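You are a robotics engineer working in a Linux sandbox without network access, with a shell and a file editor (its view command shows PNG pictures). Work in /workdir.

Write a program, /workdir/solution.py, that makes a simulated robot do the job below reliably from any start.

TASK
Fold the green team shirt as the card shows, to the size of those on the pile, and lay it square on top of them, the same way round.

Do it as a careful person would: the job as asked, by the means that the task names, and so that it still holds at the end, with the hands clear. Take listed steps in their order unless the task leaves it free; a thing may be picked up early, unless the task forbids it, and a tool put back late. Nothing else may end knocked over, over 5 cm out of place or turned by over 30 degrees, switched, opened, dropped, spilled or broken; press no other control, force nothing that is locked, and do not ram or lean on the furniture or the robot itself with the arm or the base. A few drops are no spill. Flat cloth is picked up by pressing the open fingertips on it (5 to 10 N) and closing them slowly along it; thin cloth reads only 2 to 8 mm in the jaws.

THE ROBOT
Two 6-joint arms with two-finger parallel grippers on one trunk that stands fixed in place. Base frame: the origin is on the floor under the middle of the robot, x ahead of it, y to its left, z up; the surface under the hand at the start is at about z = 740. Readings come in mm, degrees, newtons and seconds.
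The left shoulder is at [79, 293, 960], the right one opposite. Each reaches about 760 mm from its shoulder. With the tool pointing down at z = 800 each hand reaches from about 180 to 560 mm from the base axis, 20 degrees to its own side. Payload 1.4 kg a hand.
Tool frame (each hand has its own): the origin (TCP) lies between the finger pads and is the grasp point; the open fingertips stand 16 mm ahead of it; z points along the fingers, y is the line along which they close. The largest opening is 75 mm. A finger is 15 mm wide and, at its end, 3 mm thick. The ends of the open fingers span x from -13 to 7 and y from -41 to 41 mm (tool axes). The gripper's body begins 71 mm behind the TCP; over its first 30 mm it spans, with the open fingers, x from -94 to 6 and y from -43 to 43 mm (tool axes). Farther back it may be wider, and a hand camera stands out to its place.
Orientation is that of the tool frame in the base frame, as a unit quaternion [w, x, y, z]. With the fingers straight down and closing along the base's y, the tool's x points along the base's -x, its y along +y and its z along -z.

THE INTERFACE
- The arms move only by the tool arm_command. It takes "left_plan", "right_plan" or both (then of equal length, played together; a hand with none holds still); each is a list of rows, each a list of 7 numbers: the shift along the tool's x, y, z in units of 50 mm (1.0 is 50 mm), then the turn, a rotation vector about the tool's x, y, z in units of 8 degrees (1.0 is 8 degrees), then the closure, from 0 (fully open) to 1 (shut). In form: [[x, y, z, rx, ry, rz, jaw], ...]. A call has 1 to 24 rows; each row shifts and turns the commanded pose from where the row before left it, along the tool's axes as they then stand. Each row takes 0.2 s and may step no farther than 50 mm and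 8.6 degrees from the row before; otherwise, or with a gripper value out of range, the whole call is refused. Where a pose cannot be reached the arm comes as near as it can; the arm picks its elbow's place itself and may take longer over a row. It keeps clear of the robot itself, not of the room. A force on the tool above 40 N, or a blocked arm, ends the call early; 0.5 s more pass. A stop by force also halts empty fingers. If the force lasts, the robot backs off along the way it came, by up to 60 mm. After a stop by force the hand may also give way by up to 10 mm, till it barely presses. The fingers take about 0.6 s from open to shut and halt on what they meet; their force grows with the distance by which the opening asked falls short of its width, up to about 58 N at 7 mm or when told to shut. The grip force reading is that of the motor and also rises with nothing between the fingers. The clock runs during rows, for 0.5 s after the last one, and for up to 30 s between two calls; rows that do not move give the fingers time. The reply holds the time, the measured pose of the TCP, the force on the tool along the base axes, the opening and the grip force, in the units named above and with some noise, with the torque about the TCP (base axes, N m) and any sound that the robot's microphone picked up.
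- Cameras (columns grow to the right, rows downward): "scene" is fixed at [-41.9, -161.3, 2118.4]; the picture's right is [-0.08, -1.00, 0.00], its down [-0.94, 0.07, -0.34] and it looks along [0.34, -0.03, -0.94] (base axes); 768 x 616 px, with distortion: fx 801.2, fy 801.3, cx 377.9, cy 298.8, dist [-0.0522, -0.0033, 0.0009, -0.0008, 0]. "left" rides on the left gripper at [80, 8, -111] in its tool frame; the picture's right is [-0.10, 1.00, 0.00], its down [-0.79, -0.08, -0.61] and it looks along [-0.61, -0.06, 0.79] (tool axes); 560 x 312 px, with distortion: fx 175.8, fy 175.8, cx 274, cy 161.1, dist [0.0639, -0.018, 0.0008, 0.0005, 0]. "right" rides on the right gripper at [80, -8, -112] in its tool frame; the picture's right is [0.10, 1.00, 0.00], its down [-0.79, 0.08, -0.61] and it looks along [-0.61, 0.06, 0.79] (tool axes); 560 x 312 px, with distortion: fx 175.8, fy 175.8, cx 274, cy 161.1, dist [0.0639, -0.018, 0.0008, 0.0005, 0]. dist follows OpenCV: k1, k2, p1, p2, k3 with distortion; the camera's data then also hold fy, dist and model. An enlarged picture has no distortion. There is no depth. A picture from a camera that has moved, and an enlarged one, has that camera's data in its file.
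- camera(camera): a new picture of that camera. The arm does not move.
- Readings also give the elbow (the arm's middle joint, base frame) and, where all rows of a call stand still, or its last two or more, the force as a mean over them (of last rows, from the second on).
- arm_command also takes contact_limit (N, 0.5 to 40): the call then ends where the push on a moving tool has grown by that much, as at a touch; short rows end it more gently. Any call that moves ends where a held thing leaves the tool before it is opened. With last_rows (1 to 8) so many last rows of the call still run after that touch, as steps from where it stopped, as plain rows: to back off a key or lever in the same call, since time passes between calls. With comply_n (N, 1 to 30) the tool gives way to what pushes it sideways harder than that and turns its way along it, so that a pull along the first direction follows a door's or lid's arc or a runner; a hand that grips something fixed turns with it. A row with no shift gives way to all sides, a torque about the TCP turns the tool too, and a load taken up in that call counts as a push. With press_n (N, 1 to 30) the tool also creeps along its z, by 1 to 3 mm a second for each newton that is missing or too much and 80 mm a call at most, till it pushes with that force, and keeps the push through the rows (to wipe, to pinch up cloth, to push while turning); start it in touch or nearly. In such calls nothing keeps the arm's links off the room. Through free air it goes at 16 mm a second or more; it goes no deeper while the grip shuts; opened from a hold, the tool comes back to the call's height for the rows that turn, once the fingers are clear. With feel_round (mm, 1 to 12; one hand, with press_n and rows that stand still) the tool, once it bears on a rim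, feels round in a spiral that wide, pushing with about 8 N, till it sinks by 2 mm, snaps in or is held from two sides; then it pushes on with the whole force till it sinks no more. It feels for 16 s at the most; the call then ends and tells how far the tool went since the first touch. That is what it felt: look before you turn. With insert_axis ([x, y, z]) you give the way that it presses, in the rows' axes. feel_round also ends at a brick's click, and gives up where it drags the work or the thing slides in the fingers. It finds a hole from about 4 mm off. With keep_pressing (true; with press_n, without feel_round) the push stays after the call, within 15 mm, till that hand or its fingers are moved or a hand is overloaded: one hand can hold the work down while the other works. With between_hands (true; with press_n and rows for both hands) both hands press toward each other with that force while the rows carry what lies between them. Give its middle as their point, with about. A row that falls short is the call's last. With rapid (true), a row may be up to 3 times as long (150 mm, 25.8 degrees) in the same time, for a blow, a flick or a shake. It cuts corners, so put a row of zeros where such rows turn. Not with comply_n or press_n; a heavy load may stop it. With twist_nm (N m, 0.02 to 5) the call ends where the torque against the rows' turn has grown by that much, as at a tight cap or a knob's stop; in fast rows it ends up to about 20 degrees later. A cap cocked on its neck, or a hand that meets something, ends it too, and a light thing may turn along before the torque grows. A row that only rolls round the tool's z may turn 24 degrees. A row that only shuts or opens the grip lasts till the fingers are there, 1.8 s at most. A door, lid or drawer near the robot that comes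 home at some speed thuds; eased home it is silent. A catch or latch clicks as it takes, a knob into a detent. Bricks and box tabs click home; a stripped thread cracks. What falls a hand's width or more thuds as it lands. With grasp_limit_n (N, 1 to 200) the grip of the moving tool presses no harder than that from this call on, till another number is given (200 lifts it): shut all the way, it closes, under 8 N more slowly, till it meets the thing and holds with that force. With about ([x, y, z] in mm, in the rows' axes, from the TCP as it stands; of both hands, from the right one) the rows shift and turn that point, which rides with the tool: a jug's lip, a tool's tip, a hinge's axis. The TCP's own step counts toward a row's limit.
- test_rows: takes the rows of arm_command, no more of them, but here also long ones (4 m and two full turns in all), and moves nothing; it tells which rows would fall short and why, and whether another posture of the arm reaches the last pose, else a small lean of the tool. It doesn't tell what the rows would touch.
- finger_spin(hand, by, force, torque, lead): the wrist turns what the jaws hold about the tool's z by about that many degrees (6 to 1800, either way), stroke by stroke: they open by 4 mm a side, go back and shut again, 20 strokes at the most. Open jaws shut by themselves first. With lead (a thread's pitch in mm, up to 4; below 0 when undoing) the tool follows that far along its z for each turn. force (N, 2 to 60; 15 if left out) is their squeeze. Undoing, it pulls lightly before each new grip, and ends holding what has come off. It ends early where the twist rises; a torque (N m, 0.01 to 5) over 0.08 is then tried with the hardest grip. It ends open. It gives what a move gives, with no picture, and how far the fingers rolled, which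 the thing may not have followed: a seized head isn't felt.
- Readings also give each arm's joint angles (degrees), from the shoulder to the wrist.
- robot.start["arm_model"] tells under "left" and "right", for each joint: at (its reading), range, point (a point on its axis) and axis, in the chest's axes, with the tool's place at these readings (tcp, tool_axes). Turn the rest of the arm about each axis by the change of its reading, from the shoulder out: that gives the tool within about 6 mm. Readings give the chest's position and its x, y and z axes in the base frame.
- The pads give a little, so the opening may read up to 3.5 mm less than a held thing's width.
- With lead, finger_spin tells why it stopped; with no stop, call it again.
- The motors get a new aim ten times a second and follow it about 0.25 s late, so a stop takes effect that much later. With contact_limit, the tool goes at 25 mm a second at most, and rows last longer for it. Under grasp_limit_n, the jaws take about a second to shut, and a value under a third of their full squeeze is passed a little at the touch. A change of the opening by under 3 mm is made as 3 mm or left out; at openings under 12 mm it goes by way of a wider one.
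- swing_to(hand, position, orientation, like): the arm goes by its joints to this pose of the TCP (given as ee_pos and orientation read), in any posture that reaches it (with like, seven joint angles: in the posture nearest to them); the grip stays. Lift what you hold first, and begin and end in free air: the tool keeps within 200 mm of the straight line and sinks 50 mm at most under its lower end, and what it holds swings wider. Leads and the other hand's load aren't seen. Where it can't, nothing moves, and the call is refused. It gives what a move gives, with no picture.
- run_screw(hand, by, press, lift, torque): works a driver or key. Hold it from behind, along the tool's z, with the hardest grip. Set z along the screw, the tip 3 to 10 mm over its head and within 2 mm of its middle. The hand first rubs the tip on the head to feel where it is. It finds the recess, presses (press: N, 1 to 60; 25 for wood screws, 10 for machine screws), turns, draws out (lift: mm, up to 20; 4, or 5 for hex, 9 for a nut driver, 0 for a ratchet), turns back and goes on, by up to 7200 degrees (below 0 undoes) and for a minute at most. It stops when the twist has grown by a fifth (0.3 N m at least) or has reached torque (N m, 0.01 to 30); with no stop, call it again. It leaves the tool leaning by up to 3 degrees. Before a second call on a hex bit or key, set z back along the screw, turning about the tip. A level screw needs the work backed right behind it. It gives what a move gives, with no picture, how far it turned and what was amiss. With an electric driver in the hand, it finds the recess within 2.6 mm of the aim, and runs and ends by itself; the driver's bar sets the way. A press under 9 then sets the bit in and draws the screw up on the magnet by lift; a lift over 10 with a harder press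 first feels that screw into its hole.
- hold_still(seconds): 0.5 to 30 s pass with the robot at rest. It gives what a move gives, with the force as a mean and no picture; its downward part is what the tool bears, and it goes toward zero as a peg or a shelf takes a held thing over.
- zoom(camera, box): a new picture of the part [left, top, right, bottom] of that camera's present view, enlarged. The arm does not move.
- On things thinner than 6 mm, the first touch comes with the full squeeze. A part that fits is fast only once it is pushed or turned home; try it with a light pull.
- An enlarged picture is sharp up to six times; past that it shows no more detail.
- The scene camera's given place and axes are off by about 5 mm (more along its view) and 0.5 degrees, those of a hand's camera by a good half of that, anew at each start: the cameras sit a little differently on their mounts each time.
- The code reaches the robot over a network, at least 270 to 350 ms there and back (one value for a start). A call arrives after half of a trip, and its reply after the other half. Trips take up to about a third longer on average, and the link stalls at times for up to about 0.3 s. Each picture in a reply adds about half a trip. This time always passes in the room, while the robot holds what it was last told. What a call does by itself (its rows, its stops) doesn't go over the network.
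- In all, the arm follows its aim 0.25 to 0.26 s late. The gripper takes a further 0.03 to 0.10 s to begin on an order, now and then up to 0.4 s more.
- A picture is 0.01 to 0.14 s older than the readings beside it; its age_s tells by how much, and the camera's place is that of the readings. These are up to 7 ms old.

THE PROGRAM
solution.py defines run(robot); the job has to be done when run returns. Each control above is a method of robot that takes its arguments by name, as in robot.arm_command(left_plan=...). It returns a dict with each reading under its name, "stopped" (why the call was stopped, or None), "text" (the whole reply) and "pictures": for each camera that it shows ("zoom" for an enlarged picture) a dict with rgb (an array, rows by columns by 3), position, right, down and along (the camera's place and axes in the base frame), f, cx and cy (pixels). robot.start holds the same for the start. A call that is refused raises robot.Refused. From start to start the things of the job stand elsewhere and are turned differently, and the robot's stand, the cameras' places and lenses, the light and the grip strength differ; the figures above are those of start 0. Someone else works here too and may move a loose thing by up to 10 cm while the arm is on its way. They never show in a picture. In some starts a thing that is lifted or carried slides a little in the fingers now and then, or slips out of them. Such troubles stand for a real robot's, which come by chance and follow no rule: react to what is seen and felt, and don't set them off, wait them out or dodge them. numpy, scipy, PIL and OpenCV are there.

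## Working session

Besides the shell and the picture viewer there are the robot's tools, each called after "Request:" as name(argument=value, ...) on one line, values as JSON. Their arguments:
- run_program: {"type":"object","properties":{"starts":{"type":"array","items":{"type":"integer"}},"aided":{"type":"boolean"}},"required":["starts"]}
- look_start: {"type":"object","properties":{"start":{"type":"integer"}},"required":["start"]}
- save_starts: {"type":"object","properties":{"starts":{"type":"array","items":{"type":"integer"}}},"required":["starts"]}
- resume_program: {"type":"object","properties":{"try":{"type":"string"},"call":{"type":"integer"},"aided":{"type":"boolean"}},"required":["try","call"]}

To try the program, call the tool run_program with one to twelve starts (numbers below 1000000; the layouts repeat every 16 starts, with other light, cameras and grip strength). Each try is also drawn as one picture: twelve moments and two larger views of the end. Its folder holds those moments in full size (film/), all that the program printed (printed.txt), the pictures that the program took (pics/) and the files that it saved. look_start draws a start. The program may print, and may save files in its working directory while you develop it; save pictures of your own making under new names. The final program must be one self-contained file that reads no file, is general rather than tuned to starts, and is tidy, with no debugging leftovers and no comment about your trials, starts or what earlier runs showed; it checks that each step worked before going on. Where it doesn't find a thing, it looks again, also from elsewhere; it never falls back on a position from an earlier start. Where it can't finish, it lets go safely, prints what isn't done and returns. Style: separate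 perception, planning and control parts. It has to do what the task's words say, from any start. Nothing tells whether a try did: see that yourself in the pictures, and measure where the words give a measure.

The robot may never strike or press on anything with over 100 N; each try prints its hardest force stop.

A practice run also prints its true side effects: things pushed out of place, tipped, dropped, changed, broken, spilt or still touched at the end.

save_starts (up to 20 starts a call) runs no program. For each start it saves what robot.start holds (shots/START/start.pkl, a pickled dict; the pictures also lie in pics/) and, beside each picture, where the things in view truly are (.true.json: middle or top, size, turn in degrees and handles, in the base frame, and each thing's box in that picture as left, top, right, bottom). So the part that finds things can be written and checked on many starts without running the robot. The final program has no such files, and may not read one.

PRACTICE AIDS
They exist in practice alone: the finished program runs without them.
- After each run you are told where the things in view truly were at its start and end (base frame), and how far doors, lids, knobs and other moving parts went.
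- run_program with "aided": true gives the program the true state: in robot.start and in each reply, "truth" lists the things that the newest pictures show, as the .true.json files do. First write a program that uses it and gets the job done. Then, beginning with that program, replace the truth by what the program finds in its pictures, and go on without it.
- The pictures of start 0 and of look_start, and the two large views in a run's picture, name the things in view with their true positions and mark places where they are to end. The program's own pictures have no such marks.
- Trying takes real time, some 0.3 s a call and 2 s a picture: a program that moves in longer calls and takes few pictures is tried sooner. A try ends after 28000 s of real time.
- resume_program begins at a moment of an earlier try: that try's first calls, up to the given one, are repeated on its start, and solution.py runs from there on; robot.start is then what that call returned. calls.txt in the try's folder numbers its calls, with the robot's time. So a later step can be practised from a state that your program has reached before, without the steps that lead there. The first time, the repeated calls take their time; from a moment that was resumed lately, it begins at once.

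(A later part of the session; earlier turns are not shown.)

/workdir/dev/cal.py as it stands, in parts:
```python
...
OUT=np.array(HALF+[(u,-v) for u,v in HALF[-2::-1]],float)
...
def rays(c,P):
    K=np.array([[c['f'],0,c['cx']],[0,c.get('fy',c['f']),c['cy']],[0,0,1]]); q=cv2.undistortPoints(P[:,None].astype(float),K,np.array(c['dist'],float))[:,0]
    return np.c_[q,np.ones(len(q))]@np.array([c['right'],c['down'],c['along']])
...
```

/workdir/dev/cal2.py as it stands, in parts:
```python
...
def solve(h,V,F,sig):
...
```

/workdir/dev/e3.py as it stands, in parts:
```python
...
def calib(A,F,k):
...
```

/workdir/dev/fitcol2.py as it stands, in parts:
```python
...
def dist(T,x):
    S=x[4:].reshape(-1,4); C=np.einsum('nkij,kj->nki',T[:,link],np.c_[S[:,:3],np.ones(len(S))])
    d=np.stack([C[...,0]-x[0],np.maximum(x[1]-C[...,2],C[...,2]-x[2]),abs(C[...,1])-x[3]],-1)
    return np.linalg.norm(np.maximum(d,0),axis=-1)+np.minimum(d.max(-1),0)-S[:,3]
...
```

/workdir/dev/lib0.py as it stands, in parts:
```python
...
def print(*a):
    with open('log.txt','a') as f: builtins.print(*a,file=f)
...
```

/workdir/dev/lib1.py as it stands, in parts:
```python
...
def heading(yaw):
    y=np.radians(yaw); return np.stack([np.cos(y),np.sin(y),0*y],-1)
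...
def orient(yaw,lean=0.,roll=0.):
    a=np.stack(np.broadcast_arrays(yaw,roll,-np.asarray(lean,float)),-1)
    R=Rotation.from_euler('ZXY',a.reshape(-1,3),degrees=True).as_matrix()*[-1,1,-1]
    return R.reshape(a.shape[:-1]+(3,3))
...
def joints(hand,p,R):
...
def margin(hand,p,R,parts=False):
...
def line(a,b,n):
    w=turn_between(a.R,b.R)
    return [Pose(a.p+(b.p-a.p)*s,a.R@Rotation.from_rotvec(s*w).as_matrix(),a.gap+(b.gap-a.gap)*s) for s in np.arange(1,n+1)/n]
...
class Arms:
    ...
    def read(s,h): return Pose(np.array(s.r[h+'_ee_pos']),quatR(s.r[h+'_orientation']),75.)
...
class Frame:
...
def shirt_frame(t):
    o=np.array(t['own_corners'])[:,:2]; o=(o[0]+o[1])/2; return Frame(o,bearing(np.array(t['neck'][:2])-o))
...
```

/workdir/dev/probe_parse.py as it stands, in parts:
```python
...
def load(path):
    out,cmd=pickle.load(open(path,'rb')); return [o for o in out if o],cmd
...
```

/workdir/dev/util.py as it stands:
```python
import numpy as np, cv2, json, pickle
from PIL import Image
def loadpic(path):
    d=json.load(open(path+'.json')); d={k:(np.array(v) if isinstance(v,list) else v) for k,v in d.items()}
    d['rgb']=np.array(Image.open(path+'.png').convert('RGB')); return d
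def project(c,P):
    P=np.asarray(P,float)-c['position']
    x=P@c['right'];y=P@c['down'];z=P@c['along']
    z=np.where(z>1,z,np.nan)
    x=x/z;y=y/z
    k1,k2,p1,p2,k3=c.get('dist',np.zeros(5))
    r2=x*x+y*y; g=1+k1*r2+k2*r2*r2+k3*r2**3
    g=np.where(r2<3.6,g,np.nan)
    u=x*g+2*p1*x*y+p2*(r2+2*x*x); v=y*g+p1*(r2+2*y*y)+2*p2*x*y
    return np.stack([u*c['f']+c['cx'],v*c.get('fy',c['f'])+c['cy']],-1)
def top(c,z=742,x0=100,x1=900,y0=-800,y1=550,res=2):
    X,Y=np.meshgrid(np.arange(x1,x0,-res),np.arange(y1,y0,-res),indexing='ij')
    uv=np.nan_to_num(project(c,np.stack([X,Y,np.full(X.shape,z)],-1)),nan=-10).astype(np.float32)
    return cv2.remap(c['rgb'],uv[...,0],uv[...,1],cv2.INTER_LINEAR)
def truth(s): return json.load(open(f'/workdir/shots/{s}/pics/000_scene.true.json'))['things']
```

```bash
cd /workdir/dev; python3 - <<'E'
import pickle,numpy as np
np.set_printoptions(precision=1,suppress=True,linewidth=200)
for k in (0,4,6,13):
    s=pickle.load(open(f'../shots/{k}/start.pkl','rb')); m=s['arm_model']
    print(k,s['chest position'],[ (h,m[h]['joints'][0]['point'],m[h]['joints'][0]['axis']) if isinstance(m[h],dict) and 'joints' in m[h] else str(m[h])[:300] for h in ('left','right')])
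from cal import *
P=np.load('/tmp/pts.npy'); im=np.full((1100,1240,3),255,np.uint8); T=lambda p:(np.c_[620-2*p[:,1],1050-2*p[:,0]]).astype(int)
for x,y in T(P):
    if 0<=x<1240 and 0<=y<1100: im[y,x]=(0,0,0)
cv2.polylines(im,[T(OUT)],False,(0,0,255),1); cv2.imwrite('/tmp/a.png',im)
E
```

```text
0 [0.0, -0.0, 960.1] ["{'at': [19.08, 17.75, 0.0, 90.28, 71.79, 90.25, 19.03], 'range': [[-148.0, 173.0], [-88.0, 118.0], [0.0, 0.0], [2.0, 175.0], [-88.0, 88.0], [2.0, 178.0], [-118.0, 118.0]], 'point': [[60.0, 300.0, -40.9], [78.9, 293.4, 0.0], [78.9, 293.4, 0.0], [155.0, 267.1, 251.4], [392.7, 184.9, 232.6], [430.2, 17", "{'at': [33.38, 19.79, 0.0, 87.53, 72.4, 89.35, 33.17], 'range': [[-148.0, 173.0], [-88.0, 118.0], [0.0, 0.0], [2.0, 175.0], [-88.0, 88.0], [2.0, 178.0], [-118.0, 118.0]], 'point': [[60.0, -300.0, -40.9], [76.7, -289.0, 0.0], [76.7, -289.0, 0.0], [151.3, -239.8, 248.4], [361.5, -101.3, 232.8], [394.8"]
4 [-0.0, -0.1, 960.1] ["{'at': [25.77, 6.74, 0.0, 95.68, 77.35, 89.13, 25.71], 'range': [[-148.0, 173.0], [-88.0, 118.0], [0.0, 0.0], [2.0, 175.0], [-88.0, 88.0], [2.0, 178.0], [-118.0, 118.0]], 'point': [[60.0, 300.0, -40.9], [78.0, 291.3, 0.0], [78.0, 291.3, 0.0], [105.9, 277.8, 262.2], [333.0, 168.2, 268.1], [368.8, 150", "{'at': [32.79, 19.01, 0.0, 88.78, 72.51, 89.71, 32.74], 'range': [[-148.0, 173.0], [-88.0, 118.0], [0.0, 0.0], [2.0, 175.0], [-88.0, 88.0], [2.0, 178.0], [-118.0, 118.0]], 'point': [[60.0, -300.0, -40.9], [76.8, -289.1, 0.0], [76.8, -289.1, 0.0], [149.1, -242.6, 249.6], [360.6, -106.3, 231.9], [393."]
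6 [-0.2, 0.0, 960.1] ["{'at': [35.81, 24.54, 0.0, 80.88, 74.14, 90.33, 35.93], 'range': [[-148.0, 173.0], [-88.0, 118.0], [0.0, 0.0], [2.0, 175.0], [-88.0, 88.0], [2.0, 178.0], [-118.0, 118.0]], 'point': [[60.0, 300.0, -40.9], [76.2, 288.3, 0.0], [76.2, 288.3, 0.0], [165.1, 224.1, 240.2], [369.6, 76.6, 232.9], [402.1, 53.", "{'at': [20.28, 19.68, 0.0, 87.78, 73.16, 89.69, 20.24], 'range': [[-148.0, 173.0], [-88.0, 118.0], [0.0, 0.0], [2.0, 175.0], [-88.0, 88.0], [2.0, 178.0], [-118.0, 118.0]], 'point': [[60.0, -300.0, -40.9], [78.8, -293.0, 0.0], [78.8, -293.0, 0.0], [162.1, -262.2, 248.6], [398.2, -175.0, 232.3], [434."]
13 [0.1, 0.0, 960.1] ["{'at': [28.19, 11.06, 0.0, 87.24, 81.61, 90.25, 28.13], 'range': [[-148.0, 173.0], [-88.0, 118.0], [0.0, 0.0], [2.0, 175.0], [-88.0, 88.0], [2.0, 178.0], [-118.0, 118.0]], 'point': [[60.0, 300.0, -40.9], [77.6, 290.5, 0.0], [77.6, 290.5, 0.0], [122.2, 266.6, 259.1], [343.5, 148.0, 283.1], [378.5, 12", "{'at': [20.94, 20.79, 0.0, 86.28, 73.4, 89.62, 20.92], 'range': [[-148.0, 173.0], [-88.0, 118.0], [0.0, 0.0], [2.0, 175.0], [-88.0, 88.0], [2.0, 178.0], [-118.0, 118.0]], 'point': [[60.0, -300.0, -40.9], [78.7, -292.8, 0.0], [78.7, -292.8, 0.0], [166.2, -259.3, 246.8], [401.4, -169.3, 232.3], [437.7"]
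```

View /tmp/a.png

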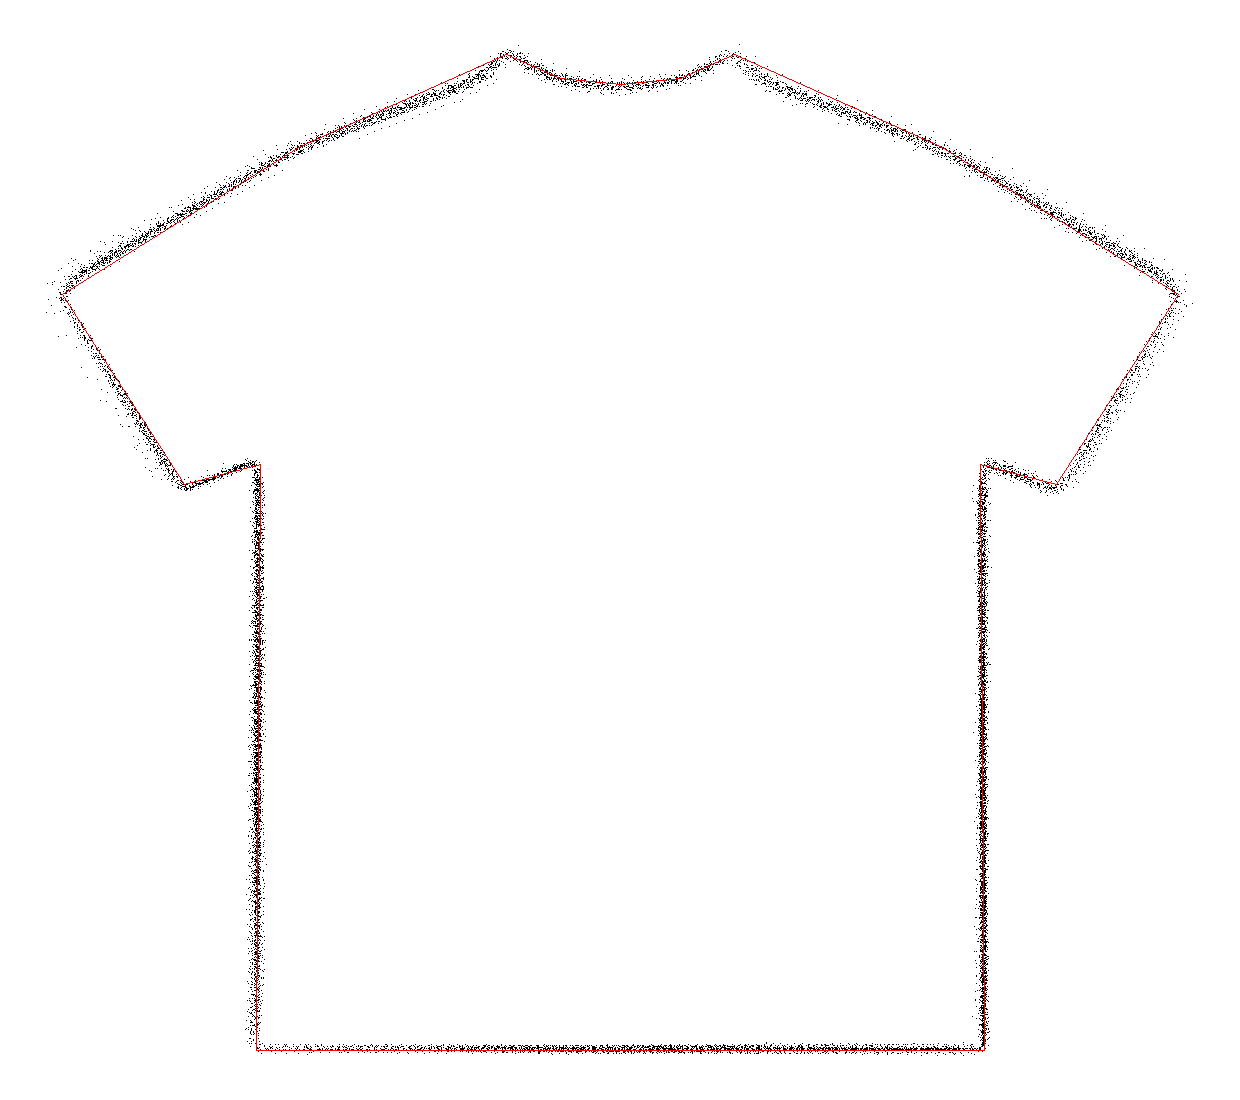

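```bash
cd /workdir/dev; cat > lay_feas.py <<'E'
exec(open('lib1.py').read())
np.set_printoptions(precision=0,suppress=True,linewidth=200)
PILES=[(334,-324,-13),(454,-311,3),(411,-517,21),(461,-420,-12),(355,-439,-29),(323,-308,-10),(406,-473,-1),(320,-271,-11),(434,-356,-22),(418,-345,1),(361,-353,2),(393,-559,28),(331,-337,-2),(319,-358,-13),(439,-268,-6),(361,-452,11)]
rolls=np.arange(-75,76,5.); dy=np.array([0,3,-3,6,-6,9,-9,12,-12,16,-16,20,-20,25,-25,30,-30,40,-40])
def best(P,yaw,sg,lean=-42,rmax=75):
    for d in dy:
        rr=rolls[abs(rolls)<=rmax]; R=orient(yaw+90*sg+d,lean,-sg*rr); m=margin('right',P-R@BLADE,R); ok=rr[m>3]
        if len(ok): return '%3d:%3d'%(d,ok[abs(ok).argmin()])
    return '   --  '
if __name__=='__main__':
  for k,(x,y,a) in enumerate(PILES):
    d=heading(a); c=np.array([x,y,802.])
    for sg in (1,-1):
        print('%2d %2d'%(k,sg),' | '.join(best(c+d*u+UP*z,a,sg) for u,z in [(140,240),(130,180),(60,140),(0,100),(-60,60),(-100,25),(-112,22),(-112,50)]))
E
python3 lay_feas.py
```

```text
 0  1   0: 20 |   0: 10 |   0:  0 |   0:  0 |   0:  0 |   0:  0 |   0:  0 |   0:  0
 0 -1   0: 10 |   0:  0 |   0:  0 |   0:  0 |   0:  0 |   0:  0 |   0:-20 |   0: -5
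 1  1   0: 30 |   0: 15 |   0:  0 |   0:  0 |   0:  0 |   0:  0 |   0:  0 |   0:  0
 1 -1   0: 35 |   0: 25 |   0:  5 |   0:  0 |   0:  0 |   0:  0 |   0:  0 |   0:  0
 2  1   0: 50 |   0: 50 |   0: 55 |   0: 65 |   3: 70 | -16:-70 | -25: 50 | -16: 60
 2 -1  -9: 75 |  -9: 65 | -12: 50 | -12: 50 | -12: 35 | -12: 20 | -12: 20 | -16: 25
 3  1   0: 35 |   0: 25 |   0:  5 |   0:  0 |   0:  0 |   0:  0 |   0:  0 |   0:  0
 3 -1   0: 40 |   0: 30 |   0: 10 |   0:  0 |   0:  0 |   0:  0 |   0:  0 |   0:  0
 4  1   0: 20 |   0: 10 |   0:  0 |   0:  0 |   0:  0 |   0:  0 |   0:  0 |   0:  0
 4 -1   0: 15 |   0:  5 |   0:  0 |   0:  0 |   0:  0 |   0:  0 |   0:  0 |   0:  0
 5  1   0: 20 |   0:  5 |   0:  0 |   0:  0 |   0:  0 |   0:  0 |   0:  0 |   0:  0
 5 -1   0: 10 |   0:  0 |   0:  0 |   0:  0 |   0:  0 |   0:-15 |   0:-35 |   0:-10
 6  1   0: 10 |   0:  0 |   0:  0 |   0:  0 |   0:  0 |   0:  0 |   0:  0 |   0:  0
 6 -1   0: 45 |   0: 35 |   0: 25 |   0: 10 |   0:  0 |   0:  0 |   0:  0 |   0:  0
 7  1   0: 25 |   0: 10 |   0:  0 |   0:  0 |   0:  0 |   0:  0 |   0:-10 |   0: -5
 7 -1   0:  5 |   0:  0 |   0:  0 |   0:  0 |   0:  0 |   0:-25 |   0:-45 |   0:-15
 8  1   0: 35 |   0: 25 |   0: 10 |   0:  0 |   0:  0 |   0:  0 |   0:  0 |   0:  0
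 8 -1   0: 15 |   0:  5 |   0:  0 |   0:  0 |   0:  0 |   0:  0 |   0:  0 |   0:  0
 9  1   0: 20 |   0: 10 |   0:  0 |   0:  0 |   0:  0 |   0:  0 |   0:  0 |   0:  0
 9 -1   0: 30 |   0: 20 |   0:  5 |   0:  0 |   0:  0 |   0:  0 |   0:  0 |   0:  0
10  1   0: 10 |   0:  0 |   0:  0 |   0:  0 |   0:  0 |   0:  0 |   0:  0 |   0:  0
10 -1   0: 25 |   0: 15 |   0:  0 |   0:  0 |   0:  0 |   0:  0 |   0:  0 |   0:  0
11  1   0: 60 |   0: 60 |   0: 65 |   0: 70 |   0: 75 | -30: 60 | -30: 60 |  20:-75
11 -1 -20: 75 | -20: 60 | -25: 45 | -30: 35 | -30: 35 | -30: 30 | -30: 35 | -40: 20
12  1   0: 10 |   0:  0 |   0:  0 |   0:  0 |   0:  0 |   0:  0 |   0:  0 |   0:  0
12 -1   0: 20 |   0:  5 |   0:  0 |   0:  0 |   0:  0 |   0:  0 |   0:-10 |   0:  0
13  1   0: 15 |   0:  0 |   0:  0 |   0:  0 |   0:  0 |   0:  0 |   0:-15 |   0:-10
13 -1   0: 15 |   0:  0 |   0:  0 |   0:  0 |   0:  0 |   0:-30 |   0:-45 |   0:-15
14  1   0: 35 |   0: 25 |   0: 10 |   0:  0 |   0:  0 |   0:  0 |   0:  0 |   0:  0
14 -1   0: 20 |   0: 10 |   0:  0 |   0:  0 |   0:  0 |   0:  0 |   0:  0 |   0:  0
15  1   0:  0 |   0:  0 |   0:-15 |   0:-40 |   0:-55 |   0:-60 |   0:-65 |   0:-65
15 -1   0: 55 |   0: 40 |   0: 30 |   0: 15 |   0:  0 |   0:  0 |   0:  0 |   0:  0
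```

```bash
cd /workdir/dev; python3 - <<'E'
from cal import *
from lay_feas import *
c=loadpic('../runs/009_start20/pics/031_scene')
for z in (860,875,890,905):
    d=rays(c,np.array([[176.,534]]))[0]; print(z,c['position']+d*(z-c['position'][2])/d[2])
for k in (2,11):
    x,y,a=PILES[k]; d=heading(a); cc=np.array([x,y,802.])
    for u,z in [(-60,60),(-110,25),(-110,60)]:
      for rr in (50,65,80,95):
        R=orient(a+90,-42,-rr); P=cc+d*u+UP*z; print(k,u,z,rr,joints('right',P-R@BLADE,R)[0],margin('right',P-R@BLADE,R,True))
E
```

```text
860 [ 167. -469.  860.]
875 [ 164. -480.  875.]
890 [ 160. -491.  890.]
905 [ 157. -502.  905.]
2 -60 60 50 [ -45.   20.  154.  -55.   14. -127.] [227.  33.  74.  -9.  21.  73. 166. 188.]
2 -60 60 65 [ -48.   32.  156.  -78.   23. -115.] [233.  10.  65.   3.  19.  51. 157. 182.]
2 -60 60 80 [ -50.   46.  155. -103.   28. -101.] [229. -15.  60.  17.  20.  36. 144. 180.]
2 -60 60 95 [ -50.   61.  150. -125.   29.  -85.] [215. -37.  59.  33.  25.  33. 128. 179.]
2 -110 25 50 [ -56.   31.  157.  -66.   24. -133.] [236.  22.  64. -15.  18.  15. 156. 171.]
2 -110 25 65 [ -59.   43.  157.  -88.   34. -120.] [235.  -0.  54.  -2.  18.  -5. 149. 168.]
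2 -110 25 80 [ -61.   58.  153. -112.   40. -103.] [225. -24.  48.  15.  22. -13. 137. 166.]
2 -110 25 95 [ -62.   72.  146. -133.   41.  -83.] [205. -45.  47.  35.  29. -14. 121. 166.]
2 -110 60 50 [ -56.   18.  157.  -54.   24. -133.] [237.  34.  64. -15.  18.  40. 152. 171.]
2 -110 60 65 [ -59.   30.  159.  -77.   34. -120.] [241.  11.  54.  -2.  16.  15. 146. 168.]
2 -110 60 80 [ -61.   47.  158. -104.   40. -103.] [237. -16.  48.  15.  17.  -7. 135. 166.]
2 -110 60 95 [ -62.   62.  152. -129.   41.  -83.] [221. -41.  47.  35.  23. -14. 118. 166.]
11 -60 60 50 [ -57.   24.  145.  -45.   30. -138.] [201.  43.  58. -20.  30.  58. 193. 221.]
11 -60 60 65 [ -60.   33.  146.  -65.   40. -123.] [205.  23.  48.  -5.  29.  35. 188. 220.]
11 -60 60 80 [ -61.   45.  145.  -90.   46. -105.] [203.  -2.  42.  13.  30.  17. 175. 220.]
11 -60 60 95 [ -61.   59.  141. -115.   47.  -83.] [190. -27.  41.  35.  34.  14. 155. 220.]
11 -110 25 50 [ -66.   32.  144.  -49.   38. -145.] [199.  39.  50. -27.  31.   2. 195. 219.]
11 -110 25 65 [ -69.   41.  144.  -67.   49. -130.] [199.  21.  39. -12.  31. -21. 192. 220.]
11 -110 25 80 [ -71.   54.  142.  -92.   56. -108.] [192.  -4.  32.  10.  33. -30. 179. 221.]
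11 -110 25 95 [ -71.   68.  135. -120.   57.  -81.] [174. -32.  31.  37.  40. -31. 154. 221.]
11 -110 60 50 [ -66.   23.  144.  -40.   38. -145.] [199.  48.  50. -27.  31.  32. 193. 219.]
11 -110 60 65 [ -69.   32.  145.  -58.   49. -130.] [203.  30.  39. -12.  30.   7. 190. 220.]
11 -110 60 80 [ -71.   44.  145.  -86.   56. -108.] [201.   2.  32.  10.  30. -18. 178. 221.]
11 -110 60 95 [ -71.   59.  140. -116.   57.  -81.] [187. -28.  31.  37.  35. -31. 154. 221.]
```

```bash
cd /workdir/dev; python3 - <<'E'
from cal import *
from lay_feas import PILES
import os
im=np.full((1100,1600,3),255,np.uint8)
for k in range(16):
    T=[]
    for f in glob.glob(f'../shots/{k}/pics/*.true.json')+glob.glob(f'../shots/{k+16}/pics/*.true.json'): T+=json.load(open(f))['things']
    F=shirt_frame([t for t in T if 'green' in t['name']][0]); card=[t for t in T if 'card' in t['name']]
    o=np.array([k%4*400+150,k//4*275+272]); M=lambda P:(o+np.c_[-P[:,1],-P[:,0]]*.3).astype(np.int32)
    cv2.polylines(im,[M(F.P(OUT[:,0],OUT[:,1]))],True,(0,140,0),1)
    x,y,a=PILES[k]; G=Frame((x,y),a); cv2.polylines(im,[M(G.P(np.array([-122,122,122,-122]),np.array([-107,-107,107,107])))],True,(0,0,255),1)
    if card:
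        c=card[0]; G=Frame(c['centre'],c['yaw']); cv2.polylines(im,[M(G.P(np.array([-210,210,210,-210]),np.array([-96,-96,96,96])))],True,(255,0,0),1)
    cv2.polylines(im,[M(np.array([[0,470],[167,470],[167,-470],[0,-470]]))],True,(0,0,0),1); cv2.line(im,*M(np.array([[0,0],[850,0]])).tolist(),(200,200,200))
    for s in (1,-1): cv2.ellipse(im,M(np.array([[60,300*s]]))[0].tolist(),(207,207),0,-90+(0 if s>0 else -50),-90+(50 if s>0 else 0),(180,180,255))
    cv2.putText(im,str(k),(int(o[0])-140,int(o[1])-240),0,.6,(0,0,0))
cv2.imwrite('/tmp/a.png',im)
E
```

```text
(no output)
```

View /tmp/a.png

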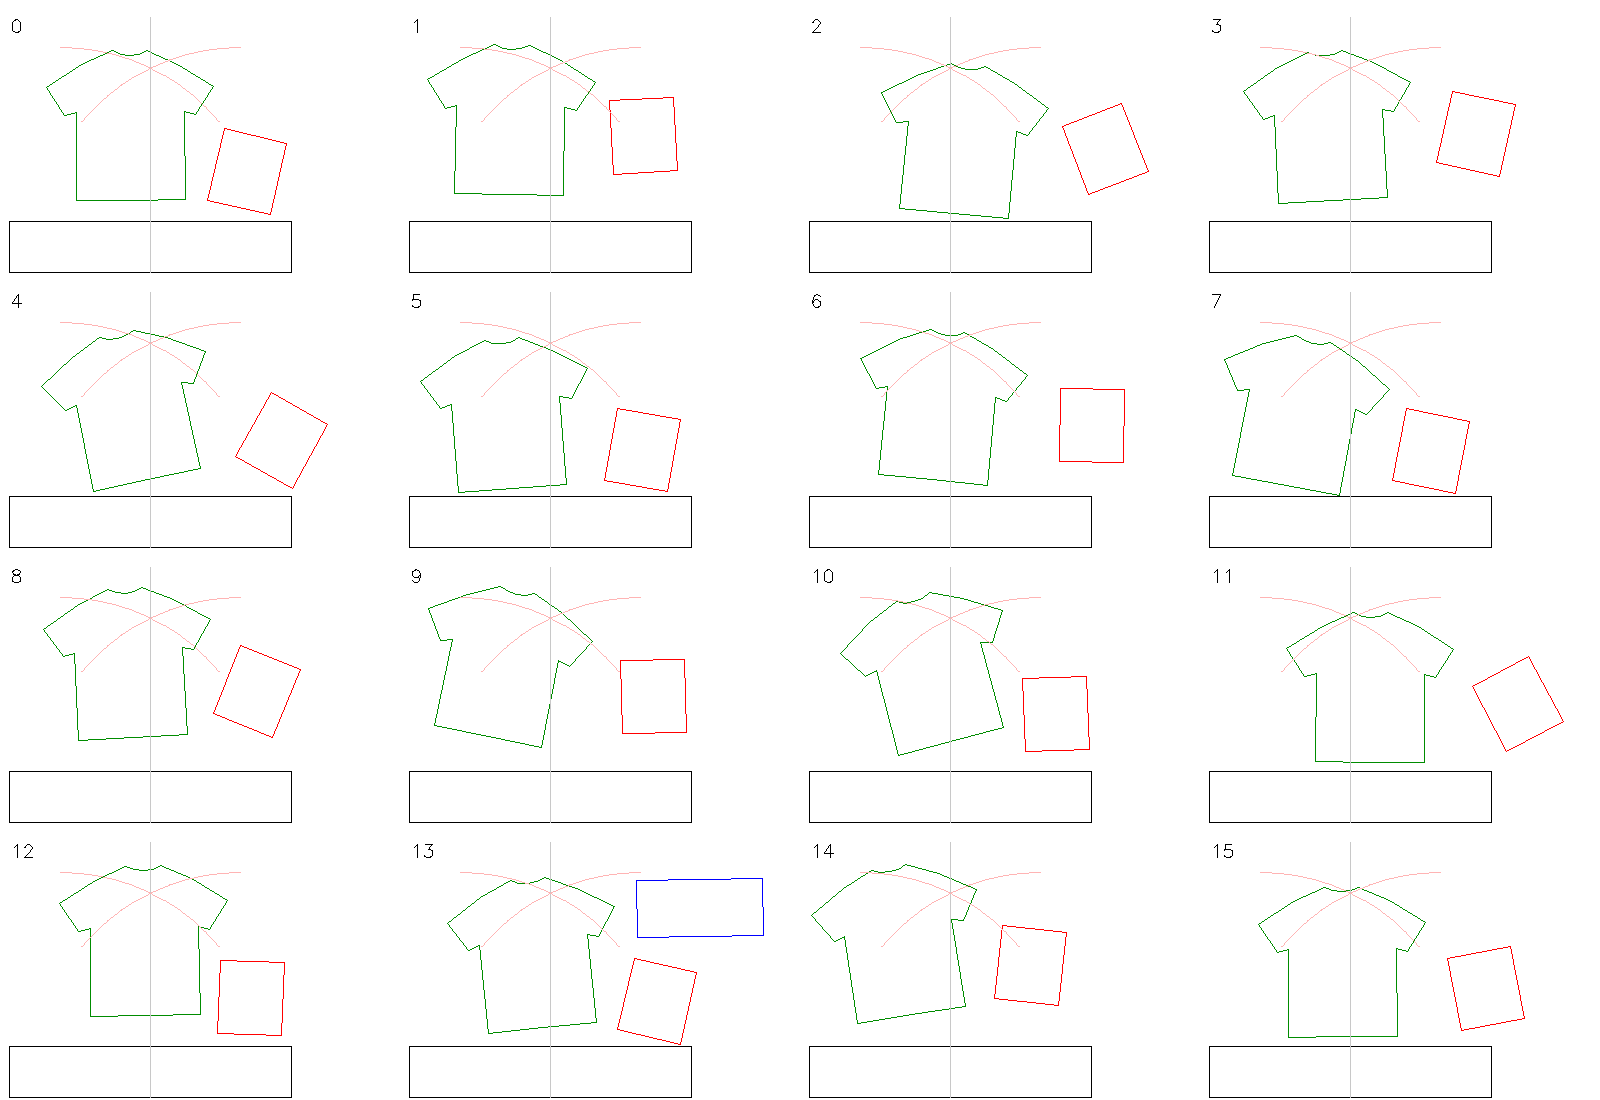

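```bash
mkdir -p /workdir/src; cd /workdir/src; cat > a_geometry.py <<'E'
"""Fold the green team shirt as the card shows and lay it on the pile.

The hands first look at the spread shirt from several sides; its outline tells
where it lies and how far each arm's readings are off. Then the sides go in,
the hem goes up to the collar, the packet is turned round on the table, taken
along its fold by the long edges of the fingers, and laid face up on the pile.

Units are mm, degrees and newtons. A garment's own axes are u (towards the
collar) and v (to the left of that).
"""
from collections import namedtuple

import cv2
import numpy as np
from scipy.spatial.transform import Rotation

# ---------------------------------------------------------------- geometry

TABLE = 740.0
UP = np.array([0.0, 0.0, 1.0])
SIDE = {"left": 1, "right": -1}
OTHER = {"left": "right", "right": "left"}


class GiveUp(Exception):
    """The job cannot go on; the message says why."""


def dot(a, b):
    return (a * b).sum(-1)


def norm(a):
    return np.linalg.norm(a, axis=-1)


def wrap(angle):
    return (angle + 180) % 360 - 180


def heading(yaw):
    a = np.radians(yaw)
    return np.stack([np.cos(a), np.sin(a), 0 * a], -1)


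def bearing(vector):
    return np.degrees(np.arctan2(vector[..., 1], vector[..., 0]))


def stacked(*columns):
    return np.stack(np.broadcast_arrays(*columns), -1).astype(float)


def turned(degrees):
    return Rotation.from_rotvec(np.radians(degrees)).as_matrix()


def turn_between(a, b):
    return np.degrees(Rotation.from_matrix(a.T @ b).as_rotvec())


class Frame:
    """Level axes: u along the given yaw, v to its left, z up from the origin."""

    def __init__(self, origin, yaw, height=TABLE):
        self.origin = np.array([origin[0], origin[1], height], float)
        self.yaw = float(wrap(yaw))
        self.u, self.v = heading(self.yaw), heading(self.yaw + 90)

    def at(self, u, v, z=0.0):
        return self.origin + stacked(u, v, z) @ np.array([self.u, self.v, UP])

    def uv(self, points):
        offset = np.asarray(points, float)[..., :2] - self.origin[:2]
        return offset @ np.array([self.u[:2], self.v[:2]]).T

    def moved(self, u=0.0, v=0.0, turn=0.0):
        return Frame(self.at(u, v), self.yaw + turn, self.origin[2])

    def __str__(self):
        return "x %.0f, y %.0f, turned %.1f" % (*self.origin[:2], self.yaw)


# -------------------------------------------------------------- kinematics

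BASE = {hand: np.array([60.0, 300.0 * s, 960.0]) for hand, s in SIDE.items()}
SHOULDER, UPPER_ARM, FOREARM, WRIST = 20.0, 264.0, 252.2, 74.0
ELBOW_BEND = 0.2402
TOOL = np.array([44.0, 0.0, 166.6])       # the TCP from the wrist, tool axes
STIFFNESS = np.array([80.0, 80.0, 80.0, 10.0, 10.0, 10.0]) * 1000   # N mm/rad
PLATFORM = np.array([[-300.0, -470.0, 788.0], [167.0, 470.0, 862.0]])
HULL = np.array([                         # spheres round the hand: x, y, z, r
    [82, 0, -113, 34], [-85, 35, -85, 17], [-85, -35, -85, 17],
    [0, 35, -80, 17], [0, -35, -80, 17], [-44, 35, -85, 17],
    [-44, -35, -85, 17], [0, 25, 5, 8], [0, -25, 5, 8], [-44, 0, -160, 42],
], float)


def orient(angles):
    """Tool axes for (yaw, lean, roll); at zero the fingers point down.

    The fingers close across the yaw. Lean swings them forward along it, and
    roll swings them to its left.
    """
    angles = np.asarray(angles, float)
    euler = (angles[..., [0, 2, 1]] * [1, 1, -1]).reshape(-1, 3)
    axes = Rotation.from_euler("ZXY", euler, degrees=True).as_matrix()
    return (axes * [-1, 1, -1]).reshape(angles.shape[:-1] + (3, 3))


def inverse(hand, position, axes):
    """Joint angles for a tool pose, and the room left before full stretch."""
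    x, z = axes[..., 0], axes[..., 2]
    wrist = position - axes @ TOOL - BASE[hand]
    swing = bearing(wrist)
    out, across = heading(swing), heading(swing + 90)
    pitch = np.arctan2(dot(z, out), z[..., 2]) % (2 * np.pi)
    link = np.sin(pitch)[..., None] * out + np.cos(pitch)[..., None] * UP
    reach = wrist - WRIST * link - SHOULDER * out
    a, b = UPPER_ARM, FOREARM
    d = np.clip(norm(reach), 30, a + b - 0.1)
    shoulder = (np.arctan2(dot(reach, out), reach[..., 2])
                - np.arccos((a * a + d * d - b * b) / (2 * a * d)))
    elbow = np.pi + ELBOW_BEND - np.arccos((a * a + b * b - d * d) / (2 * a * b))
    unrolled = np.cross(across, link)
    sway = np.arcsin(np.clip(dot(z, across), -1, 1))
    spin = np.arctan2(dot(x, np.cross(z, unrolled)), dot(x, unrolled))
    rest = np.degrees([shoulder, elbow, pitch - shoulder - elbow, sway, spin])
    return np.stack([swing, *rest], -1), a + b - norm(reach)


def forward(hand, joints):
    """The tool's position and axes at these joint angles."""
    out, across = heading(joints[..., 0]), heading(joints[..., 0] + 90)
    q = np.moveaxis(np.radians(joints), -1, 0)[..., None]

    def along(pitch):
        return np.sin(pitch) * out + np.cos(pitch) * UP

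    link = along(q[1] + q[2] + q[3])
    wrist = (BASE[hand] + SHOULDER * out + UPPER_ARM * along(q[1])
             + FOREARM * along(q[1] + q[2] - ELBOW_BEND) + WRIST * link)
    z = np.cos(q[4]) * link + np.sin(q[4]) * across
    unrolled = along(q[1] + q[2] + q[3] + np.pi / 2)
    x = np.cos(q[5]) * unrolled + np.sin(q[5]) * np.cross(z, unrolled)
    axes = np.stack([x, np.cross(z, x), z], -1)
    return wrist + axes @ TOOL, axes


def box_distance(points, box):
    d = np.maximum(box[0] - points, points - box[1])
    return norm(np.maximum(d, 0)) + np.minimum(d.max(-1), 0)


class Arm:
    """One arm, with the errors of its readings and of its camera's place.

    error holds six joint offsets, a shift of the base and one of the camera.
    """

    spread = np.array([1, 1.5, 1.5, 3, 3, 3, 8, 8, 6, 2.5, 2.5, 2.5], float)

    def __init__(self, hand):
        self.hand = hand
        self.error = np.zeros(12)

    def pose(self, joints, error=None):
        """Where the tool truly is when the motors read these angles."""
        error = self.error if error is None else error
        position, axes = forward(self.hand, joints + error[:6])
        return position + error[6:9], axes

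    def joints(self, position, axes):
        """The motor angles that truly bring the tool to this pose."""
        joints, _ = inverse(self.hand, position - self.error[6:9], axes)
        return joints - self.error[:6]

    def margin(self, position, axes):
        """How far a pose keeps from the joints' ends and the robot's body."""
        q, slack = inverse(self.hand, position - self.error[6:9], axes)
        q = q - self.error[:6]
        position, axes = forward(self.hand, q)
        spheres = position[..., None, :] + np.swapaxes(axes @ HULL[:, :3].T, -1, -2)
        radius = HULL[:, 3]
        out, pitch = heading(q[..., 0]), np.radians(q[..., 1:2])
        upper = (np.sin(pitch) * out + np.cos(pitch) * UP)[..., None, :]
        offset = spheres - (BASE[self.hand] + SHOULDER * out)[..., None, :]
        offset -= np.clip(dot(offset, upper), 0, UPPER_ARM)[..., None] * upper
        foot = spheres - BASE[self.hand]
        foot[..., 2] = np.maximum(foot[..., 2], 0)
        return np.min([
            slack / 1.5, (q[..., 2] - 14) / 2, 175 - q[..., 2], 88 - abs(q[..., 3]),
            88 - abs(q[..., 4]), 118 - abs(q[..., 5]),
            (box_distance(spheres, PLATFORM) - radius).min(-1),
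            (norm(offset) - 48 - radius).min(-1),
            (norm(foot) - 50 - radius).min(-1)], 0)

    def pressing(self, joints, point, force):
        """The aim at which the soft joints press a tool point down that hard."""
        position, axes = forward(self.hand, joints + np.eye(7, 6) * 0.1)
        height = (position + axes @ point)[:, 2]
        lever = (height[:6] - height[6]) / np.radians(0.1)
        return joints - np.degrees(force * lever / STIFFNESS)
E
cat > b_perception.py <<'E'


# -------------------------------------------------------------- perception

HALF_SHIRT = [(0, 182), (294, 181), (281, 217), (378, 280), (418, 220),
              (452, 158), (486, 73), (498, 57), (486, 31), (481, 0)]
MAP_CELL = 8.0
MAP_X, MAP_Y = np.meshgrid(np.arange(0, 1000, MAP_CELL),
                           np.arange(-900, 900, MAP_CELL), indexing="ij")


def mirrored(left, right):
    """A closed outline from its two halves, each given from hem to collar."""
    return np.array(list(left) + [(u, -v) for u, v in right[::-1]], float)


def spread_outline(_size=()):
    return mirrored(HALF_SHIRT, HALF_SHIRT[:-1])


def sample(image, pixels):
    x, y = np.nan_to_num(pixels, nan=-9).astype(np.float32).reshape(-1, 2).T
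    return cv2.remap(image, x[None], y[None], cv2.INTER_LINEAR).reshape(pixels.shape[:-1])


class SceneCamera:
    """The fixed camera; error is a shift and a turn of its given place."""

    spread = np.array([6, 6, 8, 0.5, 0.5, 0.5], float)

    def __init__(self):
        self.error = np.zeros(6)

    def stance(self, position, axes):
        return position, axes

    def place(self, stance, error):
        return stance[0] + error[:3], turned(error[3:]) @ stance[1]


class HandCamera:
    """A camera on a gripper; it shares the errors of its arm."""

    spread = Arm.spread

    def __init__(self, arm, tool, picture):
        self.arm, self.error = arm, arm.error
        self.offset = tool[1].T @ (np.asarray(picture["position"]) - tool[0])
        self.axes = tool[1].T @ picture_axes(picture)

    def stance(self, position, axes):
        tool = axes @ self.axes.T
        return inverse(self.arm.hand, position - tool @ self.offset, tool)[0]

    def place(self, stance, error):
        position, axes = self.arm.pose(stance, error)
        return position + axes @ (self.offset + error[9:]), axes @ self.axes


def picture_axes(picture):
    return np.column_stack([picture[k] for k in ("right", "down", "along")])


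class View:
    """One picture: which pixels are cloth or table, and where the two meet."""

    def __init__(self, camera, picture):
        self.camera = camera
        self.stance = camera.stance(np.asarray(picture["position"], float),
                                    picture_axes(picture))
        self.lens = np.array([[picture["f"], 0, picture["cx"]],
                              [0, picture.get("fy", picture["f"]), picture["cy"]],
                              [0, 0, 1]], float)
        self.dist = np.array(picture.get("dist", np.zeros(5)), float)
        self.rgb = cv2.GaussianBlur(picture["rgb"].astype(np.float32), (0, 0), 0.7)
        red, green, blue = cv2.split(self.rgb)
        self.greenness = (green - (red + blue) / 2) / (red + green + blue + 10)
        self.pale = np.minimum(np.minimum(red, green), blue)
        self.cloth = (self.greenness > 0.11) & (green > 1.15 * red)
        self.table = (self.greenness < 0.045) & (self.pale > 90)
        self.rim, self.beyond_rim = self._find_rim()

    def _find_rim(self):
        """Rays to the cloth's rim against the table, and to a pixel outside."""
        mask = self.cloth.astype(np.uint8)
        contours = cv2.findContours(mask, cv2.RETR_LIST, cv2.CHAIN_APPROX_NONE)[0]
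        contours = [c[::3, 0] for c in contours if len(c) > 60]
        if not contours:
            return np.zeros((0, 3)), np.zeros((0, 3))
        pixels = np.concatenate(contours).astype(np.float32)
        soft = cv2.GaussianBlur(mask.astype(np.float32), (0, 0), 1.5)
        normal = -stacked(*[sample(cv2.Sobel(soft, -1, *d), pixels) for d in ((1, 0), (0, 1))])
        normal /= norm(normal)[:, None] + 1e-9
        outside = sample(self.pale, pixels + 4 * normal)
        inside = sample(self.pale, pixels - 3 * normal)
        keep = ((outside > np.maximum(1.8 * inside + 15, 75))
                & (sample(self.greenness, pixels + 4 * normal) < 0.05))
        profile = stacked(*[sample(self.pale, pixels + k * normal)
                            for k in np.arange(-2, 3.1, 0.5)])
        share = np.clip((profile - inside[:, None]) / (outside - inside + 1e-6)[:, None], 0, 1)
        pixels = (pixels + normal * (3.25 - 0.5 * share.sum(1))[:, None])[keep]
        return self.rays(pixels), self.rays(pixels + normal[keep])

    def rays(self, pixels):
        if len(pixels) == 0:
            return np.zeros((0, 3))
        flat = cv2.undistortPoints(np.asarray(pixels, float)[:, None], self.lens, self.dist)
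        return stacked(*flat[:, 0].T, 1)

    def place(self, error=None):
        return self.camera.place(self.stance, self.camera.error if error is None else error)

    def land(self, rays, height, error=None):
        """Where these rays meet a level plane."""
        origin, axes = self.place(error)
        way = rays @ axes.T
        return origin + way * ((height - origin[2]) / np.minimum(way[:, 2:], -1e-3))

    def pixels(self, points):
        origin, axes = self.place()
        local = (points - origin) @ axes
        flat = local[..., :2] / np.where(local[..., 2:] > 1, local[..., 2:], np.nan)
        r2 = dot(flat, flat)
        r2 = np.where(r2 < 3.6, r2, np.nan)
        flat = flat * (1 + self.dist[0] * r2 + self.dist[1] * r2 ** 2)[..., None]
        return flat * np.diag(self.lens)[:2] + self.lens[:2, 2]

    def hide(self, corners):
        """Leave out whatever shows within the solid that has these corners."""
        corners = np.asarray(corners, float)
        between = np.linspace(corners[:, None], corners[None], 9).reshape(-1, 3)
        pixels = self.pixels(between)
        pixels = pixels[np.isfinite(pixels).all(1)]
        if len(pixels) < 3:
            return
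        mask = np.zeros(self.cloth.shape, np.uint8)
        cv2.fillConvexPoly(mask, cv2.convexHull(pixels.astype(np.int32)), 1)
        self.cloth, self.table = self.cloth & (mask == 0), self.table & (mask == 0)
        if len(self.rim):
            origin, axes = self.place()
            keep = sample(mask, self.pixels(origin + 100 * self.rim @ axes.T)) == 0
            self.rim, self.beyond_rim = self.rim[keep], self.beyond_rim[keep]

    def from_above(self, image, points):
        x, y = cv2.split(np.nan_to_num(self.pixels(points), nan=-9).astype(np.float32))
        return cv2.remap(image, x, y, cv2.INTER_LINEAR)


def cloth_map(views, height):
    """A map of the table: 1 where cloth shows, -1 where the bare top does."""
    grid = stacked(MAP_X, MAP_Y, height)
    votes = [view.from_above(view.cloth.astype(np.float32) - view.table, grid) for view in views]
    return np.clip(np.sum(votes, 0), -1, 1)


def search(seen, outline, yaws, near, radius):
    """The place near a point at which an outline best matches the map.

    Returns its frame and a score, which is 1 for a full and perfect view.
    """
    half = int(norm(outline).max() / MAP_CELL) + 5
    allowed = np.hypot(MAP_X - near[0], MAP_Y - near[1]) <= radius
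    best = (None, -np.inf)
    for yaw in yaws:
        corners = Frame((0, 0), yaw).at(*outline.T)[:, [1, 0]] / MAP_CELL + half
        inside = np.zeros((2 * half + 1,) * 2, np.uint8)
        cv2.fillPoly(inside, [np.round(corners * 16).astype(np.int32)], 1, shift=4)
        band = cv2.dilate(inside, np.ones((7, 7), np.uint8)) - inside
        kernel = (inside / inside.sum() - band / band.sum()).astype(np.float32) / 2
        score = cv2.filter2D(seen, -1, kernel, borderType=cv2.BORDER_CONSTANT)
        cell = np.unravel_index(np.where(allowed, score, -9).argmax(), score.shape)
        if score[cell] > best[1]:
            best = Frame((MAP_X[cell], MAP_Y[cell]), yaw), float(score[cell])
    return best


def outline_sides(outline):
    """The start, the span and the outward normal of each side."""
    span = np.roll(outline, -1, 0) - outline
    return outline, span, stacked(-span[:, 1], span[:, 0]) / (norm(span)[:, None] + 1e-9)


def match_rim(view, frame, outline, height, gate, error=None):
    """Pair rim points with the outline's sides: which points, sides and noise."""
    points = frame.uv(view.land(view.rim, height, error))
    outward = frame.uv(view.land(view.beyond_rim, height, error)) - points
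    start, span, normal = outline_sides(outline)
    offset = points[:, None] - start
    share = np.clip(dot(offset, span) / (dot(span, span) + 1e-9), 0, 1)
    distance = norm(offset - share[..., None] * span)
    step = outward @ normal.T
    distance[step < 0.45 * norm(outward)[:, None]] = np.inf
    side = distance.argmin(1)
    index = np.arange(len(side))
    pixel = step[index, side]
    index = index[(distance[index, side] < gate * np.clip(pixel, 1, 2.5)) & (pixel < 7)]
    return index, side[index], np.hypot(pixel[index], 1.5)


Fit = namedtuple("Fit", "frame size doubt support")


def fit_outline(views, frame, shape, size=(), leeway=(), height=TABLE + 2,
                gates=(20, 14, 9, 6, 4, 4), calibrate=False):
    """Lay an outline, shape(size), on the rims that the views show.

    leeway says how far each size may differ from the given one. With
    calibrate, the cameras' errors are found too. The result also holds the
    doubt that is left in x, y and yaw, and the rim points on each side.
    """
    cameras = list(dict.fromkeys(v.camera for v in views)) if calibrate else []
    own = 3 + len(size)
    ends = np.cumsum([own] + [len(c.error) for c in cameras])
    slot = {c: slice(a, b) for c, a, b in zip(cameras, ends, ends[1:])}
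    x = np.concatenate([frame.origin[:2], [frame.yaw], size] + [c.error for c in cameras])
    expected = np.concatenate([x[:own], np.zeros(len(x) - own)])
    spread = np.concatenate([[40, 40, 12], leeway] + [c.spread for c in cameras])

    def error(view, x):
        return x[slot[view.camera]] if calibrate else None

    def misfit(points, sides, x):
        start, _, normal = outline_sides(shape(x[3:own]))
        return dot(Frame(x, x[2]).uv(points) - start[sides], normal[sides])

    for gate in gates:
        stiffness = np.diag(spread ** -2.0)
        pull = (expected - x) / spread ** 2
        outline = shape(x[3:own])
        support = np.zeros(len(outline), int)
        for view in (v for v in views if len(v.rim)):
            index, sides, noise = match_rim(view, Frame(x, x[2]), outline, height, gate, error(view, x))
            if len(index) < 8:
                continue
            support += np.bincount(sides, minlength=len(outline))
            points = view.land(view.rim[index], height, error(view, x))
            now = misfit(points, sides, x)
            slope = np.zeros((len(index), len(x)))
            for k, nudged in enumerate(x + 0.01 * np.eye(len(x))):
                if k < own:
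                    slope[:, k] = (misfit(points, sides, nudged) - now) / 0.01
                elif slot[view.camera].start <= k < slot[view.camera].stop:
                    moved = view.land(view.rim[index], height, error(view, nudged))
                    slope[:, k] = (misfit(moved, sides, x) - now) / 0.01
            weight = min(1, 30 / len(index)) / noise ** 2 / (1 + (now / noise / gate * 3) ** 2)
            stiffness += slope.T @ (slope * weight[:, None])
            pull -= slope.T @ (now * weight)
        x = x + np.linalg.solve(stiffness, pull)
    for camera in cameras:
        camera.error[:] = x[slot[camera]]
    doubt = np.sqrt(np.diag(np.linalg.inv(stiffness)))[:3]
    return Fit(Frame(x, x[2]), x[3:own], doubt, support)
E
cat > ../dev/t_cal.py <<'E'
import pickle,time,json,sys
for f in ('a_geometry','b_perception'): exec(open(f'/workdir/src/{f}.py').read())
np.set_printoptions(precision=1,suppress=True,linewidth=200)
def quatR(q): return Rotation.from_quat([q[1],q[2],q[3],q[0]]).as_matrix()
def shirt_frame(t):
    o=np.array(t['own_corners'])[:,:2]; o=(o[0]+o[1])/2; return Frame(o,bearing(np.array(t['neck'][:2])-o))
def cams(r,pics):
    C={h:HandCamera(Arm(h),(np.array(r[h][h+'_ee_pos']),quatR(r[h][h+'_orientation'])),pics[h]) for h in SIDE}; C['scene']=SceneCamera(); return C
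G=(35,28,22,17,13,10,7,5,4,4)
if __name__=='__main__':
  for k in (4,6,13):
    data,sc,t=pickle.load(open(f'/workdir/runs/005_start{k}/calib.pkl','rb')); F=shirt_frame(t[0])
    first={h:[d for d in data if d[0]==h][0] for h in SIDE}
    def build(sel):
        C=cams({h:first[h][1] for h in SIDE},{h:first[h][2] for h in SIDE}); V=[View(C['scene'],sc)]+[View(C[data[i][0]],data[i][2]) for i in sel]
        t0=time.time(); f0,s=search(cloth_map(V,742),spread_outline(),np.arange(-180,180,6),(300,0),450); t1=time.time()
        r=fit_outline(V,f0,spread_outline,gates=G,calibrate=True); return C,r,s,t1-t0,time.time()-t1
    C0,r0,s,a,b=build(range(44)); print(k,'all',F.uv(r0.frame.origin),round(r0.frame.yaw-F.yaw,2),round(s,2),[C0[h].error for h in SIDE])
    for j in range(4):
        C,r,s,a,b=build(list(range(j*5,j*5+7))+list(range(22+j*5,29+j*5))); E=[]
        for h,sg in SIDE.items():
            for P,A in ((F.at(360,235*sg,16),(25*sg,8,0)),(F.at(10,80*sg,16),(-90*sg,22,0)),(F.at(220,0,40),(150 if sg<0 else 0,-40,0))):
                q=C0[h].arm.joints(P,orient(A)); p,R=C[h].arm.pose(q); E.append(np.r_[r.frame.uv(p)-r0.frame.uv(P),p[2]-P[2],norm(turn_between(R,orient(A)))])
        print('  ',F.uv(r.frame.origin),round(r.frame.yaw-F.yaw,2),'t %.2f %.2f'%(a,b),'tcp rms',np.sqrt((np.array(E)**2).mean(0)),'max',abs(np.array(E)).max(0))
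E
cd ../dev; python3 t_cal.py
```

```text
4 all [-5.5 -6.5] 0.69 0.8 [array([ 0.5,  1.1,  0.6,  2.7, -2.4, -6.4, 10. ,  4.3,  0.7,  2.1, -1.9, -9.1]), array([ 0.9,  0.8,  1.5, -4.3, -1.7,  2. , -8. , -6.7,  6.7, -3.1, -1.4, -7.6])]
   [-4.8 -6.5] 0.51 t 0.21 0.46 tcp rms [36.5 19.9  4.   0.3] max [64.1 48.1  7.   0.4]
   [-4.3 -5.2] 0.52 t 0.20 0.42 tcp rms [37.2 19.2  2.9  0.3] max [68.  46.3  4.8  0.5]
   [-5.3 -7.2] 0.73 t 0.20 0.44 tcp rms [36.1 20.2  4.3  0.5] max [67.3 49.1  5.9  0.8]
   [-4.9 -6.4] 0.83 t 0.22 0.49 tcp rms [37.3 20.   4.1  0.4] max [67.9 48.3  5.7  0.7]
6 all [-5.3 -1.2] 0.32 0.84 [array([-0. ,  0.6,  0.2,  2.3,  3. , -1.9,  6. , -7.5, -1.2, -1.1,  2.2, -3.6]), array([  0.7,   0.8,  -0.3,  -3.4,  -0.5,  -0.6, -12.5,  -3.9,   1.4,  -2.4,   1. ,  -4.3])]
   [-3.9 -1.7] 0.28 t 0.17 0.40 tcp rms [34.3 13.   1.9  0.2] max [82.3 31.5  3.8  0.2]
   [-5.4 -1.6] 0.06 t 0.19 0.54 tcp rms [33.8 13.7  1.2  0.4] max [81.  32.9  2.7  0.5]
   [-4.7 -1.4] 0.53 t 0.19 0.38 tcp rms [34.2 12.7  1.8  0.5] max [82.3 30.7  3.   0.8]
   [-5.3 -2.9] 0.54 t 0.18 0.41 tcp rms [34.7 13.1  3.4  0.3] max [83.3 31.5  6.2  0.4]
13 all [ 5.2 -5. ] -0.16 0.86 [array([ 0.9,  1. , -1.8, -0.1, -3.1,  0.7,  1.9, -1.6, -5.8,  0.9, -0.5, -2.9]), array([-0.6,  0.6,  0.3, -3.6,  1.7,  0.5, -6.3, -5.8,  1.6, -1.6,  4. , -1.8])]
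   [ 5.1 -4.8] -0.07 t 0.19 0.45 tcp rms [38.  19.6  2.   0.3] max [79.5 47.5  3.3  0.5]
   [ 4.1 -4. ] -0.23 t 0.20 0.35 tcp rms [37.3 20.2  3.2  0.3] max [79.9 49.3  6.1  0.5]
   [ 3.6 -3.1] -0.13 t 0.12 0.31 tcp rms [36.8 19.   3.4  0.4] max [76.2 45.9  6.7  0.6]
   [ 6.4 -5.7] -0.24 t 0.12 0.31 tcp rms [38.6 20.5  2.8  0.3] max [81.2 49.9  4.1  0.4]
```

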